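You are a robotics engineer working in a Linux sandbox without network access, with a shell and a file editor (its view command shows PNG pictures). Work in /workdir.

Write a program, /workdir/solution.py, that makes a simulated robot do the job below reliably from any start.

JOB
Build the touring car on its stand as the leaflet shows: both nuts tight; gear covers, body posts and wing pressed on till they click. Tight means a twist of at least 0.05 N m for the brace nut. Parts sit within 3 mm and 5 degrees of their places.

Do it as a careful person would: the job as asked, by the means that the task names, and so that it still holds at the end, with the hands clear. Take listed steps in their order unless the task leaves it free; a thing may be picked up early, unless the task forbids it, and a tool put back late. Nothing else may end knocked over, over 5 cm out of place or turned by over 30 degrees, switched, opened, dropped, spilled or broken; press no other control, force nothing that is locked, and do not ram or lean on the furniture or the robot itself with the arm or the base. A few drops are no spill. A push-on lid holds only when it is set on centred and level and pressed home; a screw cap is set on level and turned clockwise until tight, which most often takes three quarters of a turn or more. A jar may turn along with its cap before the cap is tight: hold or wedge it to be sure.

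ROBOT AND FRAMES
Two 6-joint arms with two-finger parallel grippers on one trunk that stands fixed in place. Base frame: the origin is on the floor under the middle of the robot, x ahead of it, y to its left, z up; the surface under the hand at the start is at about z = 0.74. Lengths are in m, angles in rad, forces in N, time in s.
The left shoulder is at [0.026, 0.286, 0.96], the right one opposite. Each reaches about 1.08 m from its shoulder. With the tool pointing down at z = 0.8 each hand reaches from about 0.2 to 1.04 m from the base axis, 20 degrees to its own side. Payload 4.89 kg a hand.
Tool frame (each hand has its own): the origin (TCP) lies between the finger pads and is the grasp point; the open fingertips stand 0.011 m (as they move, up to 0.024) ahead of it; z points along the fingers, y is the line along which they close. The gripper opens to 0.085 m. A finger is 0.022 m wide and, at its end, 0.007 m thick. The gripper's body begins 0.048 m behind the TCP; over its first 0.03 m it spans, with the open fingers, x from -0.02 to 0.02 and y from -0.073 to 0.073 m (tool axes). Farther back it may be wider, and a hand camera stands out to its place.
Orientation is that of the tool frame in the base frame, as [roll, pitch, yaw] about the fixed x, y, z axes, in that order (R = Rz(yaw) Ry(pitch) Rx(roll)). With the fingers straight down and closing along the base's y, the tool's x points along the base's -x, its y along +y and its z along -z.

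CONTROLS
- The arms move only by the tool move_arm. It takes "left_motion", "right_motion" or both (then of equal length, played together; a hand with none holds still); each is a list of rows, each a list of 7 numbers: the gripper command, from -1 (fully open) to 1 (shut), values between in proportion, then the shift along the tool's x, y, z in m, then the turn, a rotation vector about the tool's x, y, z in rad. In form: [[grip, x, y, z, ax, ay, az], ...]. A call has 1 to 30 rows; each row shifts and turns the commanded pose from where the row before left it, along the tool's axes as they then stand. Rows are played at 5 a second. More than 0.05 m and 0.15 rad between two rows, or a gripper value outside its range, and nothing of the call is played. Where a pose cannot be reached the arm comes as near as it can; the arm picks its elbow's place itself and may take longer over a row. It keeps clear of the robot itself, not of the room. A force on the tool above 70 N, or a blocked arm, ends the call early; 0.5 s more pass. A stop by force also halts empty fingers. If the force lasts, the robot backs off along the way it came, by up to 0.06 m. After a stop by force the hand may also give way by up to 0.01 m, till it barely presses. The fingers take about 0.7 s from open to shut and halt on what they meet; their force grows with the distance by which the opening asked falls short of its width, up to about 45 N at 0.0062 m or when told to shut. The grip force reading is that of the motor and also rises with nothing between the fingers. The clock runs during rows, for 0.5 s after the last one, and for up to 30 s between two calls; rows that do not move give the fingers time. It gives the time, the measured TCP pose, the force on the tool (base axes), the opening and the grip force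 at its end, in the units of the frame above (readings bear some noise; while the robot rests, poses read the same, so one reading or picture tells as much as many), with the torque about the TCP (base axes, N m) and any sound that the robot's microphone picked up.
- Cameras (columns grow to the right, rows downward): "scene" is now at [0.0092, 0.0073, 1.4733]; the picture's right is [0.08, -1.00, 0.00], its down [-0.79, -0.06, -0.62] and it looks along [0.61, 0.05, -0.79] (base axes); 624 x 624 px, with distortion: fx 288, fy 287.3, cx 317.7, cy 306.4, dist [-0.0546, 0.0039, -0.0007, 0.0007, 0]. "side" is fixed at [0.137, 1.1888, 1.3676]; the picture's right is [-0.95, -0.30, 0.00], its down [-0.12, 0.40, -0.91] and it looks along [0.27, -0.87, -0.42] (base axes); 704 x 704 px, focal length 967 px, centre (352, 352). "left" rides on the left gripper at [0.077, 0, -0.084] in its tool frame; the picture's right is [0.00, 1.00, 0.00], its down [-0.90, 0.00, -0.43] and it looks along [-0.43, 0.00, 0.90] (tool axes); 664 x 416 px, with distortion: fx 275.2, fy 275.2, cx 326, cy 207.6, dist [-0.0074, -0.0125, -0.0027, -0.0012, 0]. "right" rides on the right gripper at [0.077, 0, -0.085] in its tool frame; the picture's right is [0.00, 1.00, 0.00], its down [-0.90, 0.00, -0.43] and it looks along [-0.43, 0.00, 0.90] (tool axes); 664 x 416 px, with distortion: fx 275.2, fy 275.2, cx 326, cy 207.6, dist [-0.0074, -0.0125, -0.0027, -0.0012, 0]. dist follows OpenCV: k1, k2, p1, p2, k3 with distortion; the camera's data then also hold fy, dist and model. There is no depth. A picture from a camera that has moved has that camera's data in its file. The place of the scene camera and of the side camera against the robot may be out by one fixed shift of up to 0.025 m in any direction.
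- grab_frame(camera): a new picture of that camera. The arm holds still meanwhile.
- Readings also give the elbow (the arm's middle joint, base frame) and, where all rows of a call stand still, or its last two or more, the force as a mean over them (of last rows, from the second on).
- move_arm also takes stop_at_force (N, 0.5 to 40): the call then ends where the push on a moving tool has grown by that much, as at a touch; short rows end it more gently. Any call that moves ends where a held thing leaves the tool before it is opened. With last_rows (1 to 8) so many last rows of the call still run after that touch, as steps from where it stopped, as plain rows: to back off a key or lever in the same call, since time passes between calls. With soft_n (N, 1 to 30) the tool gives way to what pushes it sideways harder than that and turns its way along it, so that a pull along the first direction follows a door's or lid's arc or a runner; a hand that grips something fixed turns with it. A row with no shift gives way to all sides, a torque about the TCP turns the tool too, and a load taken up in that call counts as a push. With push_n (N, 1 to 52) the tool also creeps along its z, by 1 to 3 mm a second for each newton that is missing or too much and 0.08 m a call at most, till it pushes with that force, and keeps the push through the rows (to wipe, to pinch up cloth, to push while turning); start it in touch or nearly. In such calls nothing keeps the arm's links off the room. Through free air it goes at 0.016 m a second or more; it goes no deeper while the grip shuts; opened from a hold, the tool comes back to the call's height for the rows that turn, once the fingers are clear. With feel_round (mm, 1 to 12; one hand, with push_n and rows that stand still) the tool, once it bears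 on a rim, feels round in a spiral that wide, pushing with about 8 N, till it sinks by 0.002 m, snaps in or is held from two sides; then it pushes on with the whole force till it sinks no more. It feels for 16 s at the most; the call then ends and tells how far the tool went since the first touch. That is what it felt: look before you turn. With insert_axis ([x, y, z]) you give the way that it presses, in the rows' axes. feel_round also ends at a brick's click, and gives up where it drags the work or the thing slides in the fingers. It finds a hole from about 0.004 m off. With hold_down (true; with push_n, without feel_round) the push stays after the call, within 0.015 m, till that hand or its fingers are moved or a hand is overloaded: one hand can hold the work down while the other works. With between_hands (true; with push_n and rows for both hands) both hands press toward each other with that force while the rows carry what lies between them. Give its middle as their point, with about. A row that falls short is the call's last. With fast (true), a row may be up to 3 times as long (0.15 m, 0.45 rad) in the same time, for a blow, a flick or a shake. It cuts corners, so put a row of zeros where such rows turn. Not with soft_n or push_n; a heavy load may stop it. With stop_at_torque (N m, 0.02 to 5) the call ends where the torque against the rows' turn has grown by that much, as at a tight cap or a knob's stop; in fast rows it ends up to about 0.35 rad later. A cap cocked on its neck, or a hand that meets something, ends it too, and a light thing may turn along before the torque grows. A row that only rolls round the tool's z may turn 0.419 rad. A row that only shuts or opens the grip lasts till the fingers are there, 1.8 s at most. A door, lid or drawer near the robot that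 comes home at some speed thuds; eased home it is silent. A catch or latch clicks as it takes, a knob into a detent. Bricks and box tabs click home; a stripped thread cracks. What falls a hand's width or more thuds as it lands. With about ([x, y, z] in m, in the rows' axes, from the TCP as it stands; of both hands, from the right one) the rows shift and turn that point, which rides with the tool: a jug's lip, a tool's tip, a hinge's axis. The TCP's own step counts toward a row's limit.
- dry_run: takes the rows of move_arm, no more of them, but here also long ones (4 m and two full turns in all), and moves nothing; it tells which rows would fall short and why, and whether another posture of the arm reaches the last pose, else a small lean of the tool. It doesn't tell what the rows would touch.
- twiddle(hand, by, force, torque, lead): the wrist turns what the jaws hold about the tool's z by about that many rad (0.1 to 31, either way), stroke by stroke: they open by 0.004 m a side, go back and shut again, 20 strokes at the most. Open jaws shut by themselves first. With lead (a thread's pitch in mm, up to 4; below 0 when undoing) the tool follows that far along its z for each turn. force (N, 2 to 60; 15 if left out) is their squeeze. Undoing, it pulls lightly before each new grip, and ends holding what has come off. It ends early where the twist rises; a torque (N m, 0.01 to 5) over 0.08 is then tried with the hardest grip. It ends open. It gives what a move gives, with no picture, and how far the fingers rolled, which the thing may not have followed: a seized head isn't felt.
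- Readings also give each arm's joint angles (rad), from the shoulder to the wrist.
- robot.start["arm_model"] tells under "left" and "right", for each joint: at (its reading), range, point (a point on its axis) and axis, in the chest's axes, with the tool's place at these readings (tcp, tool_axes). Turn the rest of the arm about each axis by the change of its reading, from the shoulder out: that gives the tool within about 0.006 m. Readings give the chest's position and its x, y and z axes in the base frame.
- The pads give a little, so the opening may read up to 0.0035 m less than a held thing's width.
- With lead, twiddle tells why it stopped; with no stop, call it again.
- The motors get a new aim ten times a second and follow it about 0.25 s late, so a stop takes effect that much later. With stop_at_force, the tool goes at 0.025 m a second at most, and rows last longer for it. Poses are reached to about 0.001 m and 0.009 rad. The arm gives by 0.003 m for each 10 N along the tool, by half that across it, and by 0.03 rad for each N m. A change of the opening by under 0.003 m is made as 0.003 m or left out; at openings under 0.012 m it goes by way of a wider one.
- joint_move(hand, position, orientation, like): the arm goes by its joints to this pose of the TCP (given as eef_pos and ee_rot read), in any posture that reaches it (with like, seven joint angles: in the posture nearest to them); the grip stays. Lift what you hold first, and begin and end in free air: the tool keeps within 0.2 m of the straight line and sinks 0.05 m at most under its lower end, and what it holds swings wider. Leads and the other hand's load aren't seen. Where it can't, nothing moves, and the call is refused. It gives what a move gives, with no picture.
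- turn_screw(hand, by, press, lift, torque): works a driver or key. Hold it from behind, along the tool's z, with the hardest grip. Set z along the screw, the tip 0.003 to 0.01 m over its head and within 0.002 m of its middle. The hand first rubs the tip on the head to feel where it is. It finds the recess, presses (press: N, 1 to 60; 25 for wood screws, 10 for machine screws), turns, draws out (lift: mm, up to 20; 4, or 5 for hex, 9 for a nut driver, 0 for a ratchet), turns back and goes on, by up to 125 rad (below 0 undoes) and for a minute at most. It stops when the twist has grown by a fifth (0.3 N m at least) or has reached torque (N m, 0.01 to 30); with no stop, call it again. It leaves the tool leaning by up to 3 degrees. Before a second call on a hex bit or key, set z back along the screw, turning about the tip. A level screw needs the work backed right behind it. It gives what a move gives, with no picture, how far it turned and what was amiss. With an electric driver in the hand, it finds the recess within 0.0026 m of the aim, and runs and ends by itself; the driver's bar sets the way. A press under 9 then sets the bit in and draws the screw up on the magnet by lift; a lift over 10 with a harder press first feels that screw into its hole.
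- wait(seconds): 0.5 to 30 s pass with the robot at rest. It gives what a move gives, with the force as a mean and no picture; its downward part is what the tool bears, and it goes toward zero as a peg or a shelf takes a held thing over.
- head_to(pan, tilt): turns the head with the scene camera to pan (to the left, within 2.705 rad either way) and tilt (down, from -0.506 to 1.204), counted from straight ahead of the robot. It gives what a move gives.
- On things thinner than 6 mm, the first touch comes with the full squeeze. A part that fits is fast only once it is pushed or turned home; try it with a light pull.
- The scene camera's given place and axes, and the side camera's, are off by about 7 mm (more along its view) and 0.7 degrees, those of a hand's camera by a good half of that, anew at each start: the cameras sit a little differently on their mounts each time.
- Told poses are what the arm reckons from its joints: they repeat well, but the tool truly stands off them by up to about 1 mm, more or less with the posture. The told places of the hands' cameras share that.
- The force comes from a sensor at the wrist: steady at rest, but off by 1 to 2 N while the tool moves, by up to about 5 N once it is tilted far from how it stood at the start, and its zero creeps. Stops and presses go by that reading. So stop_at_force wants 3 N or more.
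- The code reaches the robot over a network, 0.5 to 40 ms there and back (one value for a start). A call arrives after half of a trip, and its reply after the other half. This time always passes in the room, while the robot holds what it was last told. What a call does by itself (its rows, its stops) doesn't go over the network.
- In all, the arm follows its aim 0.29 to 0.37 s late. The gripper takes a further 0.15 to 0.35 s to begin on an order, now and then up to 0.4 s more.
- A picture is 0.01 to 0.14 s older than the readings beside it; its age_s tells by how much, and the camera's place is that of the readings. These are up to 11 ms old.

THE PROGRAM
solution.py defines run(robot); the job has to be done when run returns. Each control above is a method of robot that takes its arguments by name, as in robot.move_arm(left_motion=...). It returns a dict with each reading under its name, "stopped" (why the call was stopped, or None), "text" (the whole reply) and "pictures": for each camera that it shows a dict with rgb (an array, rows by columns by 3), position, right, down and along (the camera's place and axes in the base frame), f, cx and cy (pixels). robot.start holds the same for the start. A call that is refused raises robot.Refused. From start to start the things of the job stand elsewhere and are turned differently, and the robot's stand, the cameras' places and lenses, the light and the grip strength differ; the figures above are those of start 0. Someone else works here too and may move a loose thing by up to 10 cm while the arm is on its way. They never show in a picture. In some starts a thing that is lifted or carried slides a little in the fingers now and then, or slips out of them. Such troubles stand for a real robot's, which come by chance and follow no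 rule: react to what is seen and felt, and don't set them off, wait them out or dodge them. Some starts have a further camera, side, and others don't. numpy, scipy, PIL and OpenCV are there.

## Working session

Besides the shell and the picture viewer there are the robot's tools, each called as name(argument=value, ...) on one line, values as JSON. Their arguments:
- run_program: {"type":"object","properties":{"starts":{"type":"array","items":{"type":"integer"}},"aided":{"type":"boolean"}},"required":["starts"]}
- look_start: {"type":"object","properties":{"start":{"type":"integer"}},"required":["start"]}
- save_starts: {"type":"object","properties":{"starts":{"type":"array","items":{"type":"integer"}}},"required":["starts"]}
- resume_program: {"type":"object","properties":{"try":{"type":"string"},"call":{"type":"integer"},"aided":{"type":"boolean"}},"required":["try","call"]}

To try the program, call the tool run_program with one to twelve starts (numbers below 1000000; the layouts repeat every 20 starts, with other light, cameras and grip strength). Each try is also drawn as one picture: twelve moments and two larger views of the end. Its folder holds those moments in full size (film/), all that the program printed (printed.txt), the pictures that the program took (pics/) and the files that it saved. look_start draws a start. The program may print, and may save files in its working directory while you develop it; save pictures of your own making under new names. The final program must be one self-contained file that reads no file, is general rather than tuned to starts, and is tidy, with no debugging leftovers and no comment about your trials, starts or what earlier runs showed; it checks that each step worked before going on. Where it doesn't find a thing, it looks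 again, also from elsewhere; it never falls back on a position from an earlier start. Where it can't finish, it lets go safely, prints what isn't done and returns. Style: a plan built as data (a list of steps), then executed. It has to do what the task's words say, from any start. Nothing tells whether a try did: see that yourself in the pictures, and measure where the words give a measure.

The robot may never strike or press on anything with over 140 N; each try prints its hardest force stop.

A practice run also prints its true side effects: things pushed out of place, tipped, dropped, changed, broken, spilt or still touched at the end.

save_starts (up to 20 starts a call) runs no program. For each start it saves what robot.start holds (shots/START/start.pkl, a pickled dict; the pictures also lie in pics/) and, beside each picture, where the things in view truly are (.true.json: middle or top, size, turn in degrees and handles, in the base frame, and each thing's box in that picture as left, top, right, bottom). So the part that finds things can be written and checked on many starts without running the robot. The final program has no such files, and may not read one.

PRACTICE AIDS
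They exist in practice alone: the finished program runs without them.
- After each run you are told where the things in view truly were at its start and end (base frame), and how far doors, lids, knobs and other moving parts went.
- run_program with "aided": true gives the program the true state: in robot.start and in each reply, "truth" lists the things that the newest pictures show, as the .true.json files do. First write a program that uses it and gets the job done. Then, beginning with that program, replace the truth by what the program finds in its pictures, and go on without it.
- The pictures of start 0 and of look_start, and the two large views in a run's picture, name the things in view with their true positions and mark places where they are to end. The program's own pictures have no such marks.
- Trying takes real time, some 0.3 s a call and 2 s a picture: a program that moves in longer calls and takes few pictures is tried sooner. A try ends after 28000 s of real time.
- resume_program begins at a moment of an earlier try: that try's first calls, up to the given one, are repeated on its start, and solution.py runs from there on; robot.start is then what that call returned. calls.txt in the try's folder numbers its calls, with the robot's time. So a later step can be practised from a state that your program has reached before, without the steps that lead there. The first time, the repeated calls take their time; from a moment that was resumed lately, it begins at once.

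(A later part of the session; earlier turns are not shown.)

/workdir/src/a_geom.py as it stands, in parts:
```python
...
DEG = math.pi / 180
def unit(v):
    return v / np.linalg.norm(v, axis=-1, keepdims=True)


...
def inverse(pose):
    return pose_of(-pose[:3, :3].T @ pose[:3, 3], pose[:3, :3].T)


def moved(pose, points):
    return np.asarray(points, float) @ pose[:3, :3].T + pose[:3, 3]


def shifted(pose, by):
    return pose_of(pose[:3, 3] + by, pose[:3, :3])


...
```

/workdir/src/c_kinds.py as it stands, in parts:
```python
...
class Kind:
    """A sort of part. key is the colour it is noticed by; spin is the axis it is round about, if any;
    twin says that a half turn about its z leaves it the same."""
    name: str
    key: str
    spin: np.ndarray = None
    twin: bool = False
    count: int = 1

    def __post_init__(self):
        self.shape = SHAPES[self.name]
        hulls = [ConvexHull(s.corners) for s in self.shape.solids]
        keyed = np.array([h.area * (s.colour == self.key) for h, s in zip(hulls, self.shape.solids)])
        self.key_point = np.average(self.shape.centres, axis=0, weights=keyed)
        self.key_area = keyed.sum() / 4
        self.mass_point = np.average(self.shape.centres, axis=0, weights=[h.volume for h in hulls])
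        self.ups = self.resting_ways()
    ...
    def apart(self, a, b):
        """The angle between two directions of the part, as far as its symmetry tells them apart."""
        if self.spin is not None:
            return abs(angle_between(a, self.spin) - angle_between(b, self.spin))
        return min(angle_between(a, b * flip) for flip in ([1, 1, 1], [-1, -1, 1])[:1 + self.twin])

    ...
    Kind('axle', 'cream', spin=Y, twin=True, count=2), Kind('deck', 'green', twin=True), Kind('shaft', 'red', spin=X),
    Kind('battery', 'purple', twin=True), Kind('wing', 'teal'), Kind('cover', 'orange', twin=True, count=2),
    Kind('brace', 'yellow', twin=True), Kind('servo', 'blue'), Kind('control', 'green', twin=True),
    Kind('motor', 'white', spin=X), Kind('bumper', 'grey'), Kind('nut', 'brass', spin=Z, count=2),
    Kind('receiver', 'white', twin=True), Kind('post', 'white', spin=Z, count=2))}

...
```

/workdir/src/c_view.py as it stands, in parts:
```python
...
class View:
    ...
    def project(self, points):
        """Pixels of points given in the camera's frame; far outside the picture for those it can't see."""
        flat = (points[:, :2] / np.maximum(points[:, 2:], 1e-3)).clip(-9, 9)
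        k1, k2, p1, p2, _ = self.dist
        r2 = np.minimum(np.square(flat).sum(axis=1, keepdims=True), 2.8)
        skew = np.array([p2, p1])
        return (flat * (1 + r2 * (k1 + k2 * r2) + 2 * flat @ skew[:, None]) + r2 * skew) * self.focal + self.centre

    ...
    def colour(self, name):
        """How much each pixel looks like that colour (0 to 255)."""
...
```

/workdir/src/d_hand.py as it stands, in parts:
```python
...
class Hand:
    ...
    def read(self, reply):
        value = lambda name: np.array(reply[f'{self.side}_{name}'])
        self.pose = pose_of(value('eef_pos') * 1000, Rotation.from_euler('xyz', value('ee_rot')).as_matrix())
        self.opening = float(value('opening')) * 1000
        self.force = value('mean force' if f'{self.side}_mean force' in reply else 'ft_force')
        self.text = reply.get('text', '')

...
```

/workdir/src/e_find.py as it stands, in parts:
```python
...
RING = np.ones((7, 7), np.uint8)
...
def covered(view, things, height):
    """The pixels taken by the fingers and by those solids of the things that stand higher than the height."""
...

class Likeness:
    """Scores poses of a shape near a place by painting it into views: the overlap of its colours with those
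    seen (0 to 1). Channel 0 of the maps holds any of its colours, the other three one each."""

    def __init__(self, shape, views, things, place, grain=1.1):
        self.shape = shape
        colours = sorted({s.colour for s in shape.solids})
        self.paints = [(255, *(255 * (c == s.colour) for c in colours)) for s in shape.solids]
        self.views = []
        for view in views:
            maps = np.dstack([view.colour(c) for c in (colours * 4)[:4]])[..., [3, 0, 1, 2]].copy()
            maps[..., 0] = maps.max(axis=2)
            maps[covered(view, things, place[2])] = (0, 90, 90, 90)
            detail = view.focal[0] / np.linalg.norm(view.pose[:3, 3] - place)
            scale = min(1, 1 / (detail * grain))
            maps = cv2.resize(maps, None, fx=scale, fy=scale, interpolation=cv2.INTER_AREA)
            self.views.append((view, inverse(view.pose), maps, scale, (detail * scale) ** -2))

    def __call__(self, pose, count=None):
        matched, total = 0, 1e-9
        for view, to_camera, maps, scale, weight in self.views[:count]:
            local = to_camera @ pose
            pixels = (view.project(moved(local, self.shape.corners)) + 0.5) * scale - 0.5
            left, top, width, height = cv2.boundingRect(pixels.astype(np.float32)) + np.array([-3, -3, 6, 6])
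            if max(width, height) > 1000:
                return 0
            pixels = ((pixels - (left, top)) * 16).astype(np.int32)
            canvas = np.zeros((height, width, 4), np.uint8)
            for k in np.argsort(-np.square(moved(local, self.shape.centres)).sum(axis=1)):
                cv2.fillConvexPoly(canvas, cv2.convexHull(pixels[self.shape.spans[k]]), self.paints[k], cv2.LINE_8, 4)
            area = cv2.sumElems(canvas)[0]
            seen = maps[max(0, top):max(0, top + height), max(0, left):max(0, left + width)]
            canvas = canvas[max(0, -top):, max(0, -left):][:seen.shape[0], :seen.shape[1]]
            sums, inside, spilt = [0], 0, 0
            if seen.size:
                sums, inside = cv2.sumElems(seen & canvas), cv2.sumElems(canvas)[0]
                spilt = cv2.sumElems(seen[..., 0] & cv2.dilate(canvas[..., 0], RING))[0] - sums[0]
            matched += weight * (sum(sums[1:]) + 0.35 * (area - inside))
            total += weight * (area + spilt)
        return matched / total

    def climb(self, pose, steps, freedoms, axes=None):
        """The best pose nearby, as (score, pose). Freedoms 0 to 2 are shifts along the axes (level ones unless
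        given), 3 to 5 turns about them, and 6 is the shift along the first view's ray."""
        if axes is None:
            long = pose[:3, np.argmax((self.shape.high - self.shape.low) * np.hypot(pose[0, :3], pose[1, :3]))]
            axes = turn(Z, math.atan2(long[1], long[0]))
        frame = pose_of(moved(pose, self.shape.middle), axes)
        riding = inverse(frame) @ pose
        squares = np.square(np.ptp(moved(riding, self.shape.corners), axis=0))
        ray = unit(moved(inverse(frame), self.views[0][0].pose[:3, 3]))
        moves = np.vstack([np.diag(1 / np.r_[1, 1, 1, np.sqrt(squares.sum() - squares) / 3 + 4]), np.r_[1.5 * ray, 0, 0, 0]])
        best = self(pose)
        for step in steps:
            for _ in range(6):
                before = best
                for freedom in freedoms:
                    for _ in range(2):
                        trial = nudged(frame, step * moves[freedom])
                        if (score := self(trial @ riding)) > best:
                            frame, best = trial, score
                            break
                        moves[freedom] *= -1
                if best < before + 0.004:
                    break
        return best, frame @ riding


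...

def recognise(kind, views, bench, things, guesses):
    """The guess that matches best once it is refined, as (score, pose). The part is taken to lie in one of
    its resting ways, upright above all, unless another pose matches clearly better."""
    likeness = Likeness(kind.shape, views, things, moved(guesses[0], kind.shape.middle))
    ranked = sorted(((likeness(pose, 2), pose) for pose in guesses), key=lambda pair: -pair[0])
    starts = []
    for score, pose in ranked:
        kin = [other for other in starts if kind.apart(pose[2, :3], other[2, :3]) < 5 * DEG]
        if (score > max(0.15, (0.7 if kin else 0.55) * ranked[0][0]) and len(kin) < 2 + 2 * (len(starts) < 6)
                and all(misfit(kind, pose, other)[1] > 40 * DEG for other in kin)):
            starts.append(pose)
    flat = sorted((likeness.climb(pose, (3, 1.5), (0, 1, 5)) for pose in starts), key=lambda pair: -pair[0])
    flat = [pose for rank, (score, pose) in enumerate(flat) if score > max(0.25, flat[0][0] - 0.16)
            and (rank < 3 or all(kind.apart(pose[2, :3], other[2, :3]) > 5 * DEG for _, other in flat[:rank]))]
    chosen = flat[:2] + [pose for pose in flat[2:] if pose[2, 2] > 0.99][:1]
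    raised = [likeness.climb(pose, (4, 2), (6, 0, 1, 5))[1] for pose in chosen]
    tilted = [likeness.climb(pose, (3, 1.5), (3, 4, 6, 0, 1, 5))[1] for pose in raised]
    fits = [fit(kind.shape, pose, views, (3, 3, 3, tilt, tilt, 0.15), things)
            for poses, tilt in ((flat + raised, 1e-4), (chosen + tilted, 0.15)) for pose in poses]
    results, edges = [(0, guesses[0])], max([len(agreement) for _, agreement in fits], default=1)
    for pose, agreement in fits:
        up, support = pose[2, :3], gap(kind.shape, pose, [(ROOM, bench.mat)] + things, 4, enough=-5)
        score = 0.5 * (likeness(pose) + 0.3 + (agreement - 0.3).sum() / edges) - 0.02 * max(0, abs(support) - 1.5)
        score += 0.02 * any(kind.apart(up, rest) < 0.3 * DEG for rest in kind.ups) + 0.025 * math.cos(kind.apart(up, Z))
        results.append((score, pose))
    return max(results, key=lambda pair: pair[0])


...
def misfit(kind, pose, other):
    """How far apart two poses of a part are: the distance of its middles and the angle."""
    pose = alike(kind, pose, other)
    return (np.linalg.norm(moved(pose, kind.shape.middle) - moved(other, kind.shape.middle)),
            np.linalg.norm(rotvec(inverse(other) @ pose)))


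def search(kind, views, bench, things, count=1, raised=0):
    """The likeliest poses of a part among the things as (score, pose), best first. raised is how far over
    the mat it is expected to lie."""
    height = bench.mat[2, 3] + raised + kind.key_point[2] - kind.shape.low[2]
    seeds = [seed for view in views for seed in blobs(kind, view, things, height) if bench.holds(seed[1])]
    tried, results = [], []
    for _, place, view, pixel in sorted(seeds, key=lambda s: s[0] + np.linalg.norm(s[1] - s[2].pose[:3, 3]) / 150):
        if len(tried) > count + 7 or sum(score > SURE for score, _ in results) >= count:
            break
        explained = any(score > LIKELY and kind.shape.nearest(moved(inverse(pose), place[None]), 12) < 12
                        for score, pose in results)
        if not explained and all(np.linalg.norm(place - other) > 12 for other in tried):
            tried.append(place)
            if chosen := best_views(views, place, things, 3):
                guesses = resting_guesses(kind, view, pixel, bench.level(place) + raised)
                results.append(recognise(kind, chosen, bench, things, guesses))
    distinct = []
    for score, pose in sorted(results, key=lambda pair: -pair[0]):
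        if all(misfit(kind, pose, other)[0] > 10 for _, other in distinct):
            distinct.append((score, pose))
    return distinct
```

View /workdir/tmp/a.png

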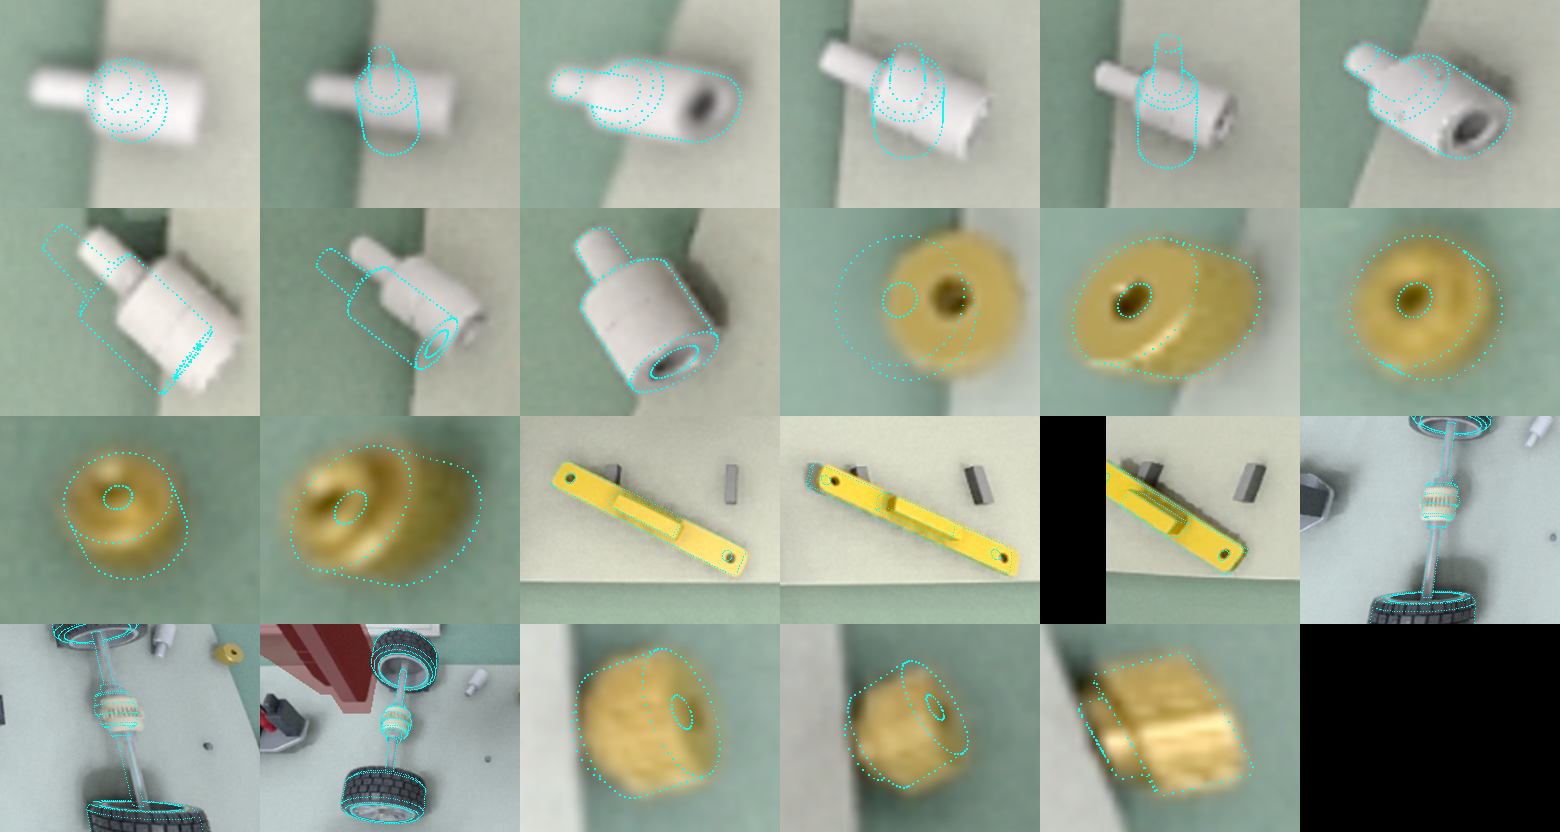

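```bash
cd /workdir; python - <<'E'
p='src/e_find.py'; s=open(p).read()
a=s.index('class Likeness'); b=s.index('    def climb')
s=s[:a]+'''class Likeness:
    """Scores poses of a shape near a place by painting it into views: the overlap of its colours with those
    seen (0 to 1), where the key colour counts most. Channel 0 of the maps holds any of its colours, channel 1
    the key colour and the last two the others."""

    def __init__(self, shape, key, views, things, place, grain=1.1):
        self.shape = shape
        colours = [key] + sorted({s.colour for s in shape.solids} - {key})
        self.paints = [(255, *(255 * (c == s.colour) for c in colours)) for s in shape.solids]
        self.views = []
        for view in views:
            maps = np.dstack([view.colour(c) for c in (colours * 4)[:4]])[..., [3, 0, 1, 2]].copy()
            maps[..., 0] = maps.max(axis=2)
            maps[covered(view, things, place[2])] = (0, 90, 90, 90)
            detail = view.focal[0] / np.linalg.norm(view.pose[:3, 3] - place)
            scale = min(1, 1 / (detail * grain))
            maps = cv2.resize(maps, None, fx=scale, fy=scale, interpolation=cv2.INTER_AREA)
            self.views.append((view, inverse(view.pose), maps, scale, (detail * scale) ** -2))

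    def __call__(self, pose, count=None):
        matched, total = np.zeros(2), np.full(2, 1e-9)
        for view, to_camera, maps, scale, weight in self.views[:count]:
            local = to_camera @ pose
            pixels = (view.project(moved(local, self.shape.corners)) + 0.5) * scale - 0.5
            left, top, width, height = cv2.boundingRect(pixels.astype(np.float32)) + np.array([-3, -3, 6, 6])
            if max(width, height) > 1000:
                return 0
            pixels = ((pixels - (left, top)) * 16).astype(np.int32)
            canvas = np.zeros((height, width, 4), np.uint8)
            for k in np.argsort(-np.square(moved(local, self.shape.centres)).sum(axis=1)):
                cv2.fillConvexPoly(canvas, cv2.convexHull(pixels[self.shape.spans[k]]), self.paints[k], cv2.LINE_8, 4)
            area = np.array(cv2.sumElems(canvas)[:2])
            seen = maps[max(0, top):max(0, top + height), max(0, left):max(0, left + width)]
            canvas = canvas[max(0, -top):, max(0, -left):][:seen.shape[0], :seen.shape[1]]
            sums, inside, spilt = np.zeros(4), 0, 0
            if seen.size:
                sums, inside = np.array(cv2.sumElems(seen & canvas)), cv2.sumElems(canvas)[:2]
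                spilt = cv2.sumElems(seen & seen[..., :1] & cv2.dilate(canvas, RING) & ~canvas)[:2]
            matched += weight * ([sums[1:].sum(), sums[1]] + 0.35 * (area - inside))
            total += weight * (area + spilt)
        return (matched / total).mean()

    def slide(self, pose, eye, rises):
        """The best of the poses that lie higher by these rises on the ray to the eye."""
        ray = eye - moved(pose, self.shape.middle)
        return max((shifted(pose, rise * ray / ray[2]) for rise in rises), key=self)

'''+s[b:]
s=s.replace('''        given), 3 to 5 turns about them, and 6 is the shift along the first view's ray."""''','''        given) and 3 to 5 turns about them."""''')
s=s.replace('''        ray = unit(moved(inverse(frame), self.views[0][0].pose[:3, 3]))
        moves = np.vstack([np.diag(1 / np.r_[1, 1, 1, np.sqrt(squares.sum() - squares) / 3 + 4]), np.r_[1.5 * ray, 0, 0, 0]])
''','''        moves = np.diag(1 / np.r_[1, 1, 1, np.sqrt(squares.sum() - squares) / 3 + 4])
''')
a=s.index('def recognise'); b=s.index("    results, edges")
s=s[:a]+'''def recognise(kind, views, bench, things, guesses, eye, rises=range(-12, 17, 4)):
    """The guess that matches best once it is refined, as (score, pose); the guesses look right from the eye but
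    may be off in height. The part is taken to lie in one of its resting ways, upright above all, unless
    another pose matches clearly better."""
    likeness = Likeness(kind.shape, kind.key, views, things, moved(guesses[0], kind.shape.middle))
    ranked = sorted(((likeness(pose, 2), pose) for pose in guesses), key=lambda pair: -pair[0])
    lifted, first = max(((likeness.slide(pose, eye, rises), pose) for _, pose in ranked[:6]), key=lambda pair: likeness(pair[0]))
    if abs((way := lifted[:3, 3] - first[:3, 3])[2]) > 5:
        ranked += [(likeness(pose, 2), pose) for pose in (shifted(guess, way) for guess in guesses)]
        ranked.sort(key=lambda pair: -pair[0])
    starts = []
    for score, pose in ranked:
        kin = [other for other in starts if kind.apart(pose[2, :3], other[2, :3]) < 5 * DEG]
        if (score > max(0.15, (0.7 if kin else 0.55) * ranked[0][0]) and len(kin) < 2 + 2 * (len(starts) < 6)
                and all(misfit(kind, pose, other)[1] > 40 * DEG or abs(pose[2, 3] - other[2, 3]) > 5 for other in kin)):
            starts.append(pose)
    flat = sorted((likeness.climb(pose, (3, 1.5), (0, 1, 5)) for pose in starts), key=lambda pair: -pair[0])
    flat = [pose for rank, (score, pose) in enumerate(flat) if score > max(0.25, flat[0][0] - 0.16)
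            and (rank < 3 or all(kind.apart(pose[2, :3], other[2, :3]) > 5 * DEG for _, other in flat[:rank]))]
    chosen = flat[:2] + [pose for pose in flat[2:] if pose[2, 2] > 0.99][:1]
    raised = [likeness.climb(likeness.slide(pose, eye, (0, -3, 3, -6, 6)), (1.5,), (2, 0, 1, 5))[1] for pose in chosen]
    tilted = [likeness.climb(pose, (3, 1.5), (3, 4, 2, 0, 1, 5))[1] for pose in raised]
    fits = [fit(kind.shape, pose, views, (3, 3, 3, tilt, tilt, 0.15), things)
            for poses, tilt in ((flat + raised, 1e-4), (raised + tilted, 0.15)) for pose in poses]
'''+s[b:]
s=s.replace(" + 0.025 * math.cos(kind.apart(up, Z))"," + (0.05 if kind.plain else 0.012) * (up[2] - 1)").replace("score += 0.02 * any(","score += 0.025 + 0.02 * any(")
s=s.replace("recognise(kind, chosen, bench, things, guesses))","recognise(kind, chosen, bench, things, guesses, view.pose[:3, 3]))")
open(p,'w').write(s)
p='src/c_kinds.py'; s=open(p).read()
s=s.replace("    count: int = 1\n","    plain: bool = False\n    count: int = 1\n").replace("Kind('battery', 'purple', twin=True)","Kind('battery', 'purple', twin=True, plain=True)").replace("Kind('bumper', 'grey')","Kind('bumper', 'grey', plain=True)").replace("Kind('receiver', 'white', twin=True)","Kind('receiver', 'white', twin=True, plain=True)")
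open(p,'w').write(s)
E
(OMP_NUM_THREADS=1 python tmp/t6.py "range(0,10)" > tmp/o1.txt 2>&1 &  OMP_NUM_THREADS=1 python tmp/t6.py "range(10,20)" > tmp/o2.txt 2>&1; wait); cat tmp/o1.txt tmp/o2.txt
```

```text
0: axle .59 .56 moto .59/.30 28s
1: axle .62 .58 brac .61!!(e[-1  3  1] tilt0/35 yaw-6/174) 24s
2: axle .59 .57 26s
3: axle .61 .57 30s
4: axle .56 .55 33s
5: axle .58 .57 26s
6: axle .62 .60 moto .67/.38 27s
7: axle .58 .55 32s
8: axle .63 .61 deck .68!!(e[ 0 -1 -4] tilt0/0 yaw90/-90) 29s
9: axle .62 .60 nut .69 .64!!(e[-1  2  2] tilt45/55 yaw-69/-154) 25s
10: axle .58 .56 25s
11: axle .60 .57 23s
12: axle .56 .55 26s
13: axle .54 .53 bump .72/.32 29s
14: axle .59 .57 34s
15: axle .58 .57 bump .85/.30 28s
16: axle .64 .58 cove .72 .46!!(e[ 6  6 -7] tilt0/12 yaw104/-165) bump .85/.37 28s
17: axle .56 .56 brac .61!!(e[-1  0 -6] tilt0/6 yaw66/-114) 31s
18: axle .57 .55 29s
19: axle .59 .57 24s
```

```bash
cd /workdir; grep -h -i "heard\|twist\|rolled" runs/0{07,08,09,10}_start16/printed.txt | cut -c1-420 | head -8; tail -32 runs/010_start16/printed.txt | cut -c1-200; head -c 900 runs/010_start16/calls.txt
```

```text
twiddle: t129.0 p[646.6 -75.2 826.8] eNone F[0.  0.1 0.3] T[-0.03, -0.03, -0.02] w24.8 g0.1  ['fingers rolled: 12.008', 'strokes: 6'] 
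twiddle: t180.2 p[646.7 -74.7 825.4] eNone F[ 0.  -0.2  0. ] T[0.02, -0.06, -0.02] w24.8 g0.0  ['fingers rolled: 12.008', 'strokes: 6'] 
twiddle: t242.4 p[647.3 -74.6 823.9] eNone F[-0.7 -0.2 -0.1] T[0.02, -0.12, -0.01] w24.8 g0.1 the twist at the wrist rose to the torque asked for ['fingers rolled: 14.364', 'strokes: 7', 'stopped: the twist at the wrist rose to the torque asked for'] 
twiddle: t254.3 p[647.3 -74.6 823.9] eNone F[-0.4  0.1  0.2] T[0.01, -0.05, 0.0] w24.8 g0.0 the twist at the wrist rose to the torque asked for ['fingers rolled: 0.0', 'strokes: 2', 'stopped: the twist at the wrist rose to the torque asked for'] 
cover push: t521.3 p[682.4  -6.  829.7] e[ 0.5  1.3 10.6] F[-5.5  6.7 22.6] T[-0.02, 0.07, -0.07] w0.0 g15.4  ['heard: snap'] 
post push: t582.3 p[681.8  23.8 856.1] e[-0.  -0.  -0.1] F[-0.7 -0.6  0.6] T[0.06, -0.12, -0.01] w0.0 g19.4   
post push: t583.7 p[681.8  23.7 854. ] e[-0.  -0.1 -0.2] F[-0.8 -0.3  0.6] T[0.04, -0.11, -0.01] w0.0 g19.5   
post push: t585.2 p[681.9  23.9 852.1] e[ 0.1  0.1 -0.1] F[-0.6 -0.2  0.5] T[0.02, -0.12, 0.0] w0.0 g19.3   
post push: t586.6 p[681.8  23.7 849.8] e[-0.  -0.1 -0.4] F[-0.4 -0.4  0.1] T[0.1, -0.05, 0.0] w0.0 g19.2   
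post push: t588.1 p[682.   23.5 847.9] e[ 0.2 -0.3 -0.2] F[-0.6 -0.6  0.7] T[0.12, -0.1, 0.0] w0.0 g20.1   
post push: t589.5 p[682.   23.5 847.9] e[ 0.1 -0.2  1.9] F[-1.5 -0.1  4.6] T[0.1, -0.09, 0.0] w0.0 g19.0   
post push: t591.0 p[682.   23.7 847.6] e[ 0.1 -0.   3.6] F[-2.4  0.8  8.2] T[0.15, -0.09, -0.02] w0.0 g19.1   
bumper down: t603.9 p[551.3  99.3 775.9] e[ 0.5  0.5 -1.1] F[-0.6 -0.3  0.5] T[0.05, -0.09, 0.01] w35.9 g0.1   
bumper shut: t605.8 p[551.3  99.2 776. ] e[ 0.4  0.3 -0.8] F[-0.7 -0.4  0.7] T[0.08, -0.08, 0.02] w16.6 g24.7   
bumper lifted: t607.3 p[550.7  99.2 815.4] e[-0.3  0.2 -1.3] F[-0.8 -0.2 -0.4] T[0.05, -0.05, -0.03] w16.6 g25.1   
bumper in: t616.5 p[658.3  47.1 802.5] e[1.6 1.1 7.5] F[0.7 1.1 4.3] T[0.11, -0.24, 0.08] w23.7 g24.6 stopped in row 13 (l  
    off goal [1.6 1.1 3.5]
open: t618.4 p[657.8  47.2 802.2] e[-0.5  0.1 -0.3] F[-0.5 -0.4  0.8] T[0.04, -0.05, 0.01] w31.1 g0.1   
wing down: t637.0 p[ 555.7 -364.   799.4] e[ 1.7 -1.6 10.7] F[ 0.9 -0.7  1.2] T[0.11, -0.01, -0.02] w40.7 g0.7 stopped in row 2 (ri  
wing shut: t638.8 p[ 555.8 -364.2  801.3] e[ 0.1 -0.2  1.9] F[ 1.4 -1.2  4. ] T[0.15, 0.05, -0.05] w0.0 g16.0   
wing lifted: t640.3 p[ 555.3 -364.4  839. ] e[-0.4 -0.4 -0.4] F[-0.1 -0.9  0.4] T[0.12, -0.02, -0.03] w0.0 g16.2   
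wing hover: t697.1 p[ 659.8 -264.7  855.8] e[ 0.1 -0.4  0.1] F[ 0.3 -1.   0. ] T[0.11, 0.05, -0.01] w0.0 g16.6   
wing in: t699.9 p[ 659.6 -264.6  835.9] e[-0.1 -0.4  0.2] F[ 0.1 -0.9  0.4] T[0.14, -0.02, -0.01] w0.0 g16.6   
wing rest: t701.2 p[ 659.5 -264.6  835.9] e[-0.2 -0.3  0.2] F[ 0.  -0.8  0.2] T[0.12, -0.03, -0.01] w0.0 g16.4   
    off goal [-0.2 -0.4 -3.8]
wing open: t703.0 p[ 659.5 -264.6  835.9] e[-0.1 -0.3  0.1] F[ 0.  -0.7  0.2] T[0.09, 0.0, -0.01] w36.6 g0.1   
wing touch: t712.3 p[ 681.5 -260.1  845.6] e[-0.2  0.1 -0.6] F[-0.1 -0.7  0. ] T[0.12, -0.04, 0.01] w0.0 g20.1   
   top at 73.36364791498329
wing push: t713.8 p[ 681.7 -260.1  843.7] e[ 0.   0.1 -0.4] F[-0.1 -0.8  0.3] T[0.12, -0.04, -0.01] w0.0 g20.5   
wing push: t715.2 p[ 681.6 -260.1  841.6] e[-0.1  0.1 -0.4] F[ 0.1 -0.8  0.2] T[0.15, -0.03, -0.01] w0.0 g20.3   
wing push: t716.6 p[ 681.4 -260.   839.5] e[-0.3  0.2 -0.4] F[ 0.3 -0.7  0.1] T[0.07, 0.01, -0.01] w0.0 g20.3   
wing push: t718.1 p[ 681.5 -260.2  837.6] e[-0.1 -0.1 -0.3] F[ 0.4 -0.7  0.3] T[0.12, 0.05, 0.0] w0.0 g20.1   
wing push: t719.6 p[ 681.5 -260.1  835.5] e[-0.1  0.  -0.3] F[ 0.3 -0.7  0.3] T[0.08, 0.02, -0.01] w0.0 g20.5   
wing push: t721.0 p[ 681.6 -260.   835.1] e[0.  0.1 1.4] F[-0.2 -1.   2.7] T[0.07, -0.03, -0.02] w0.0 g19.9   
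wing push: t722.5 p[ 681.7 -260.5  834.1] e[ 0.1 -0.4  2.1] F[-1.2 -2.   5.8] T[0.11, 0.03, -0.01] w0.0 g20.1   
wing push: t723.9 p[ 681.7 -261.2  832.5] e[ 0.1 -1.1  2.5] F[-1.4 -2.8  6.3] T[0.03, 0.03, 0.01] w0.0 g20.5   
wing push: t725.4 p[ 681.8 -261.6  830.8] e[ 0.2 -1.5  2.8] F[-1.6 -4.2  6.3] T[0.0, 0.05, -0.02] w0.0 g20.0   
1 3.2 s move_arm
2 5.2 s move_arm
3 10.3 s move_arm
4 10.3 s grab_frame
5 12.7 s move_arm
6 14.4 s move_arm
7 14.4 s grab_frame
8 15.9 s move_arm
9 15.9 s grab_frame
10 19.3 s move_arm
11 20.4 s move_arm
12 20.4 s grab_frame
13 22.9 s move_arm
14 24.1 s move_arm
15 26.2 s move_arm
16 27.2 s move_arm
17 27.2 s grab_frame
18 28.9 s move_arm
19 33.4 s move_arm
20 33.4 s grab_frame
21 35.9 s move_arm
22 37.5 s move_arm
23 37.5 s grab_frame
24 39.0 s move_arm
25 39.0 s grab_frame
26 45.1 s move_arm
27 46.1 s move_arm
28 46.1 s grab_frame
29 49.2 s move_arm
30 50.4 s move_arm
31 52.5 s move_arm
32 53.6 s move_arm
33 53.6 s grab_frame
34 55.2 s move_arm
35 61.9 s move_arm
36 64.4 s move_arm
37 64.4 s grab_frame
38 66.8 s move_arm
39 68.7 s move_arm
40 68.7 s grab_frame
41 70.2 s move_arm
42 70.2 s grab_frame
43 73.8 s move_arm
44 74.9 s move_arm
45 74.9 s grab_frame
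46 77.3 s move_arm
47 78.5 s
```

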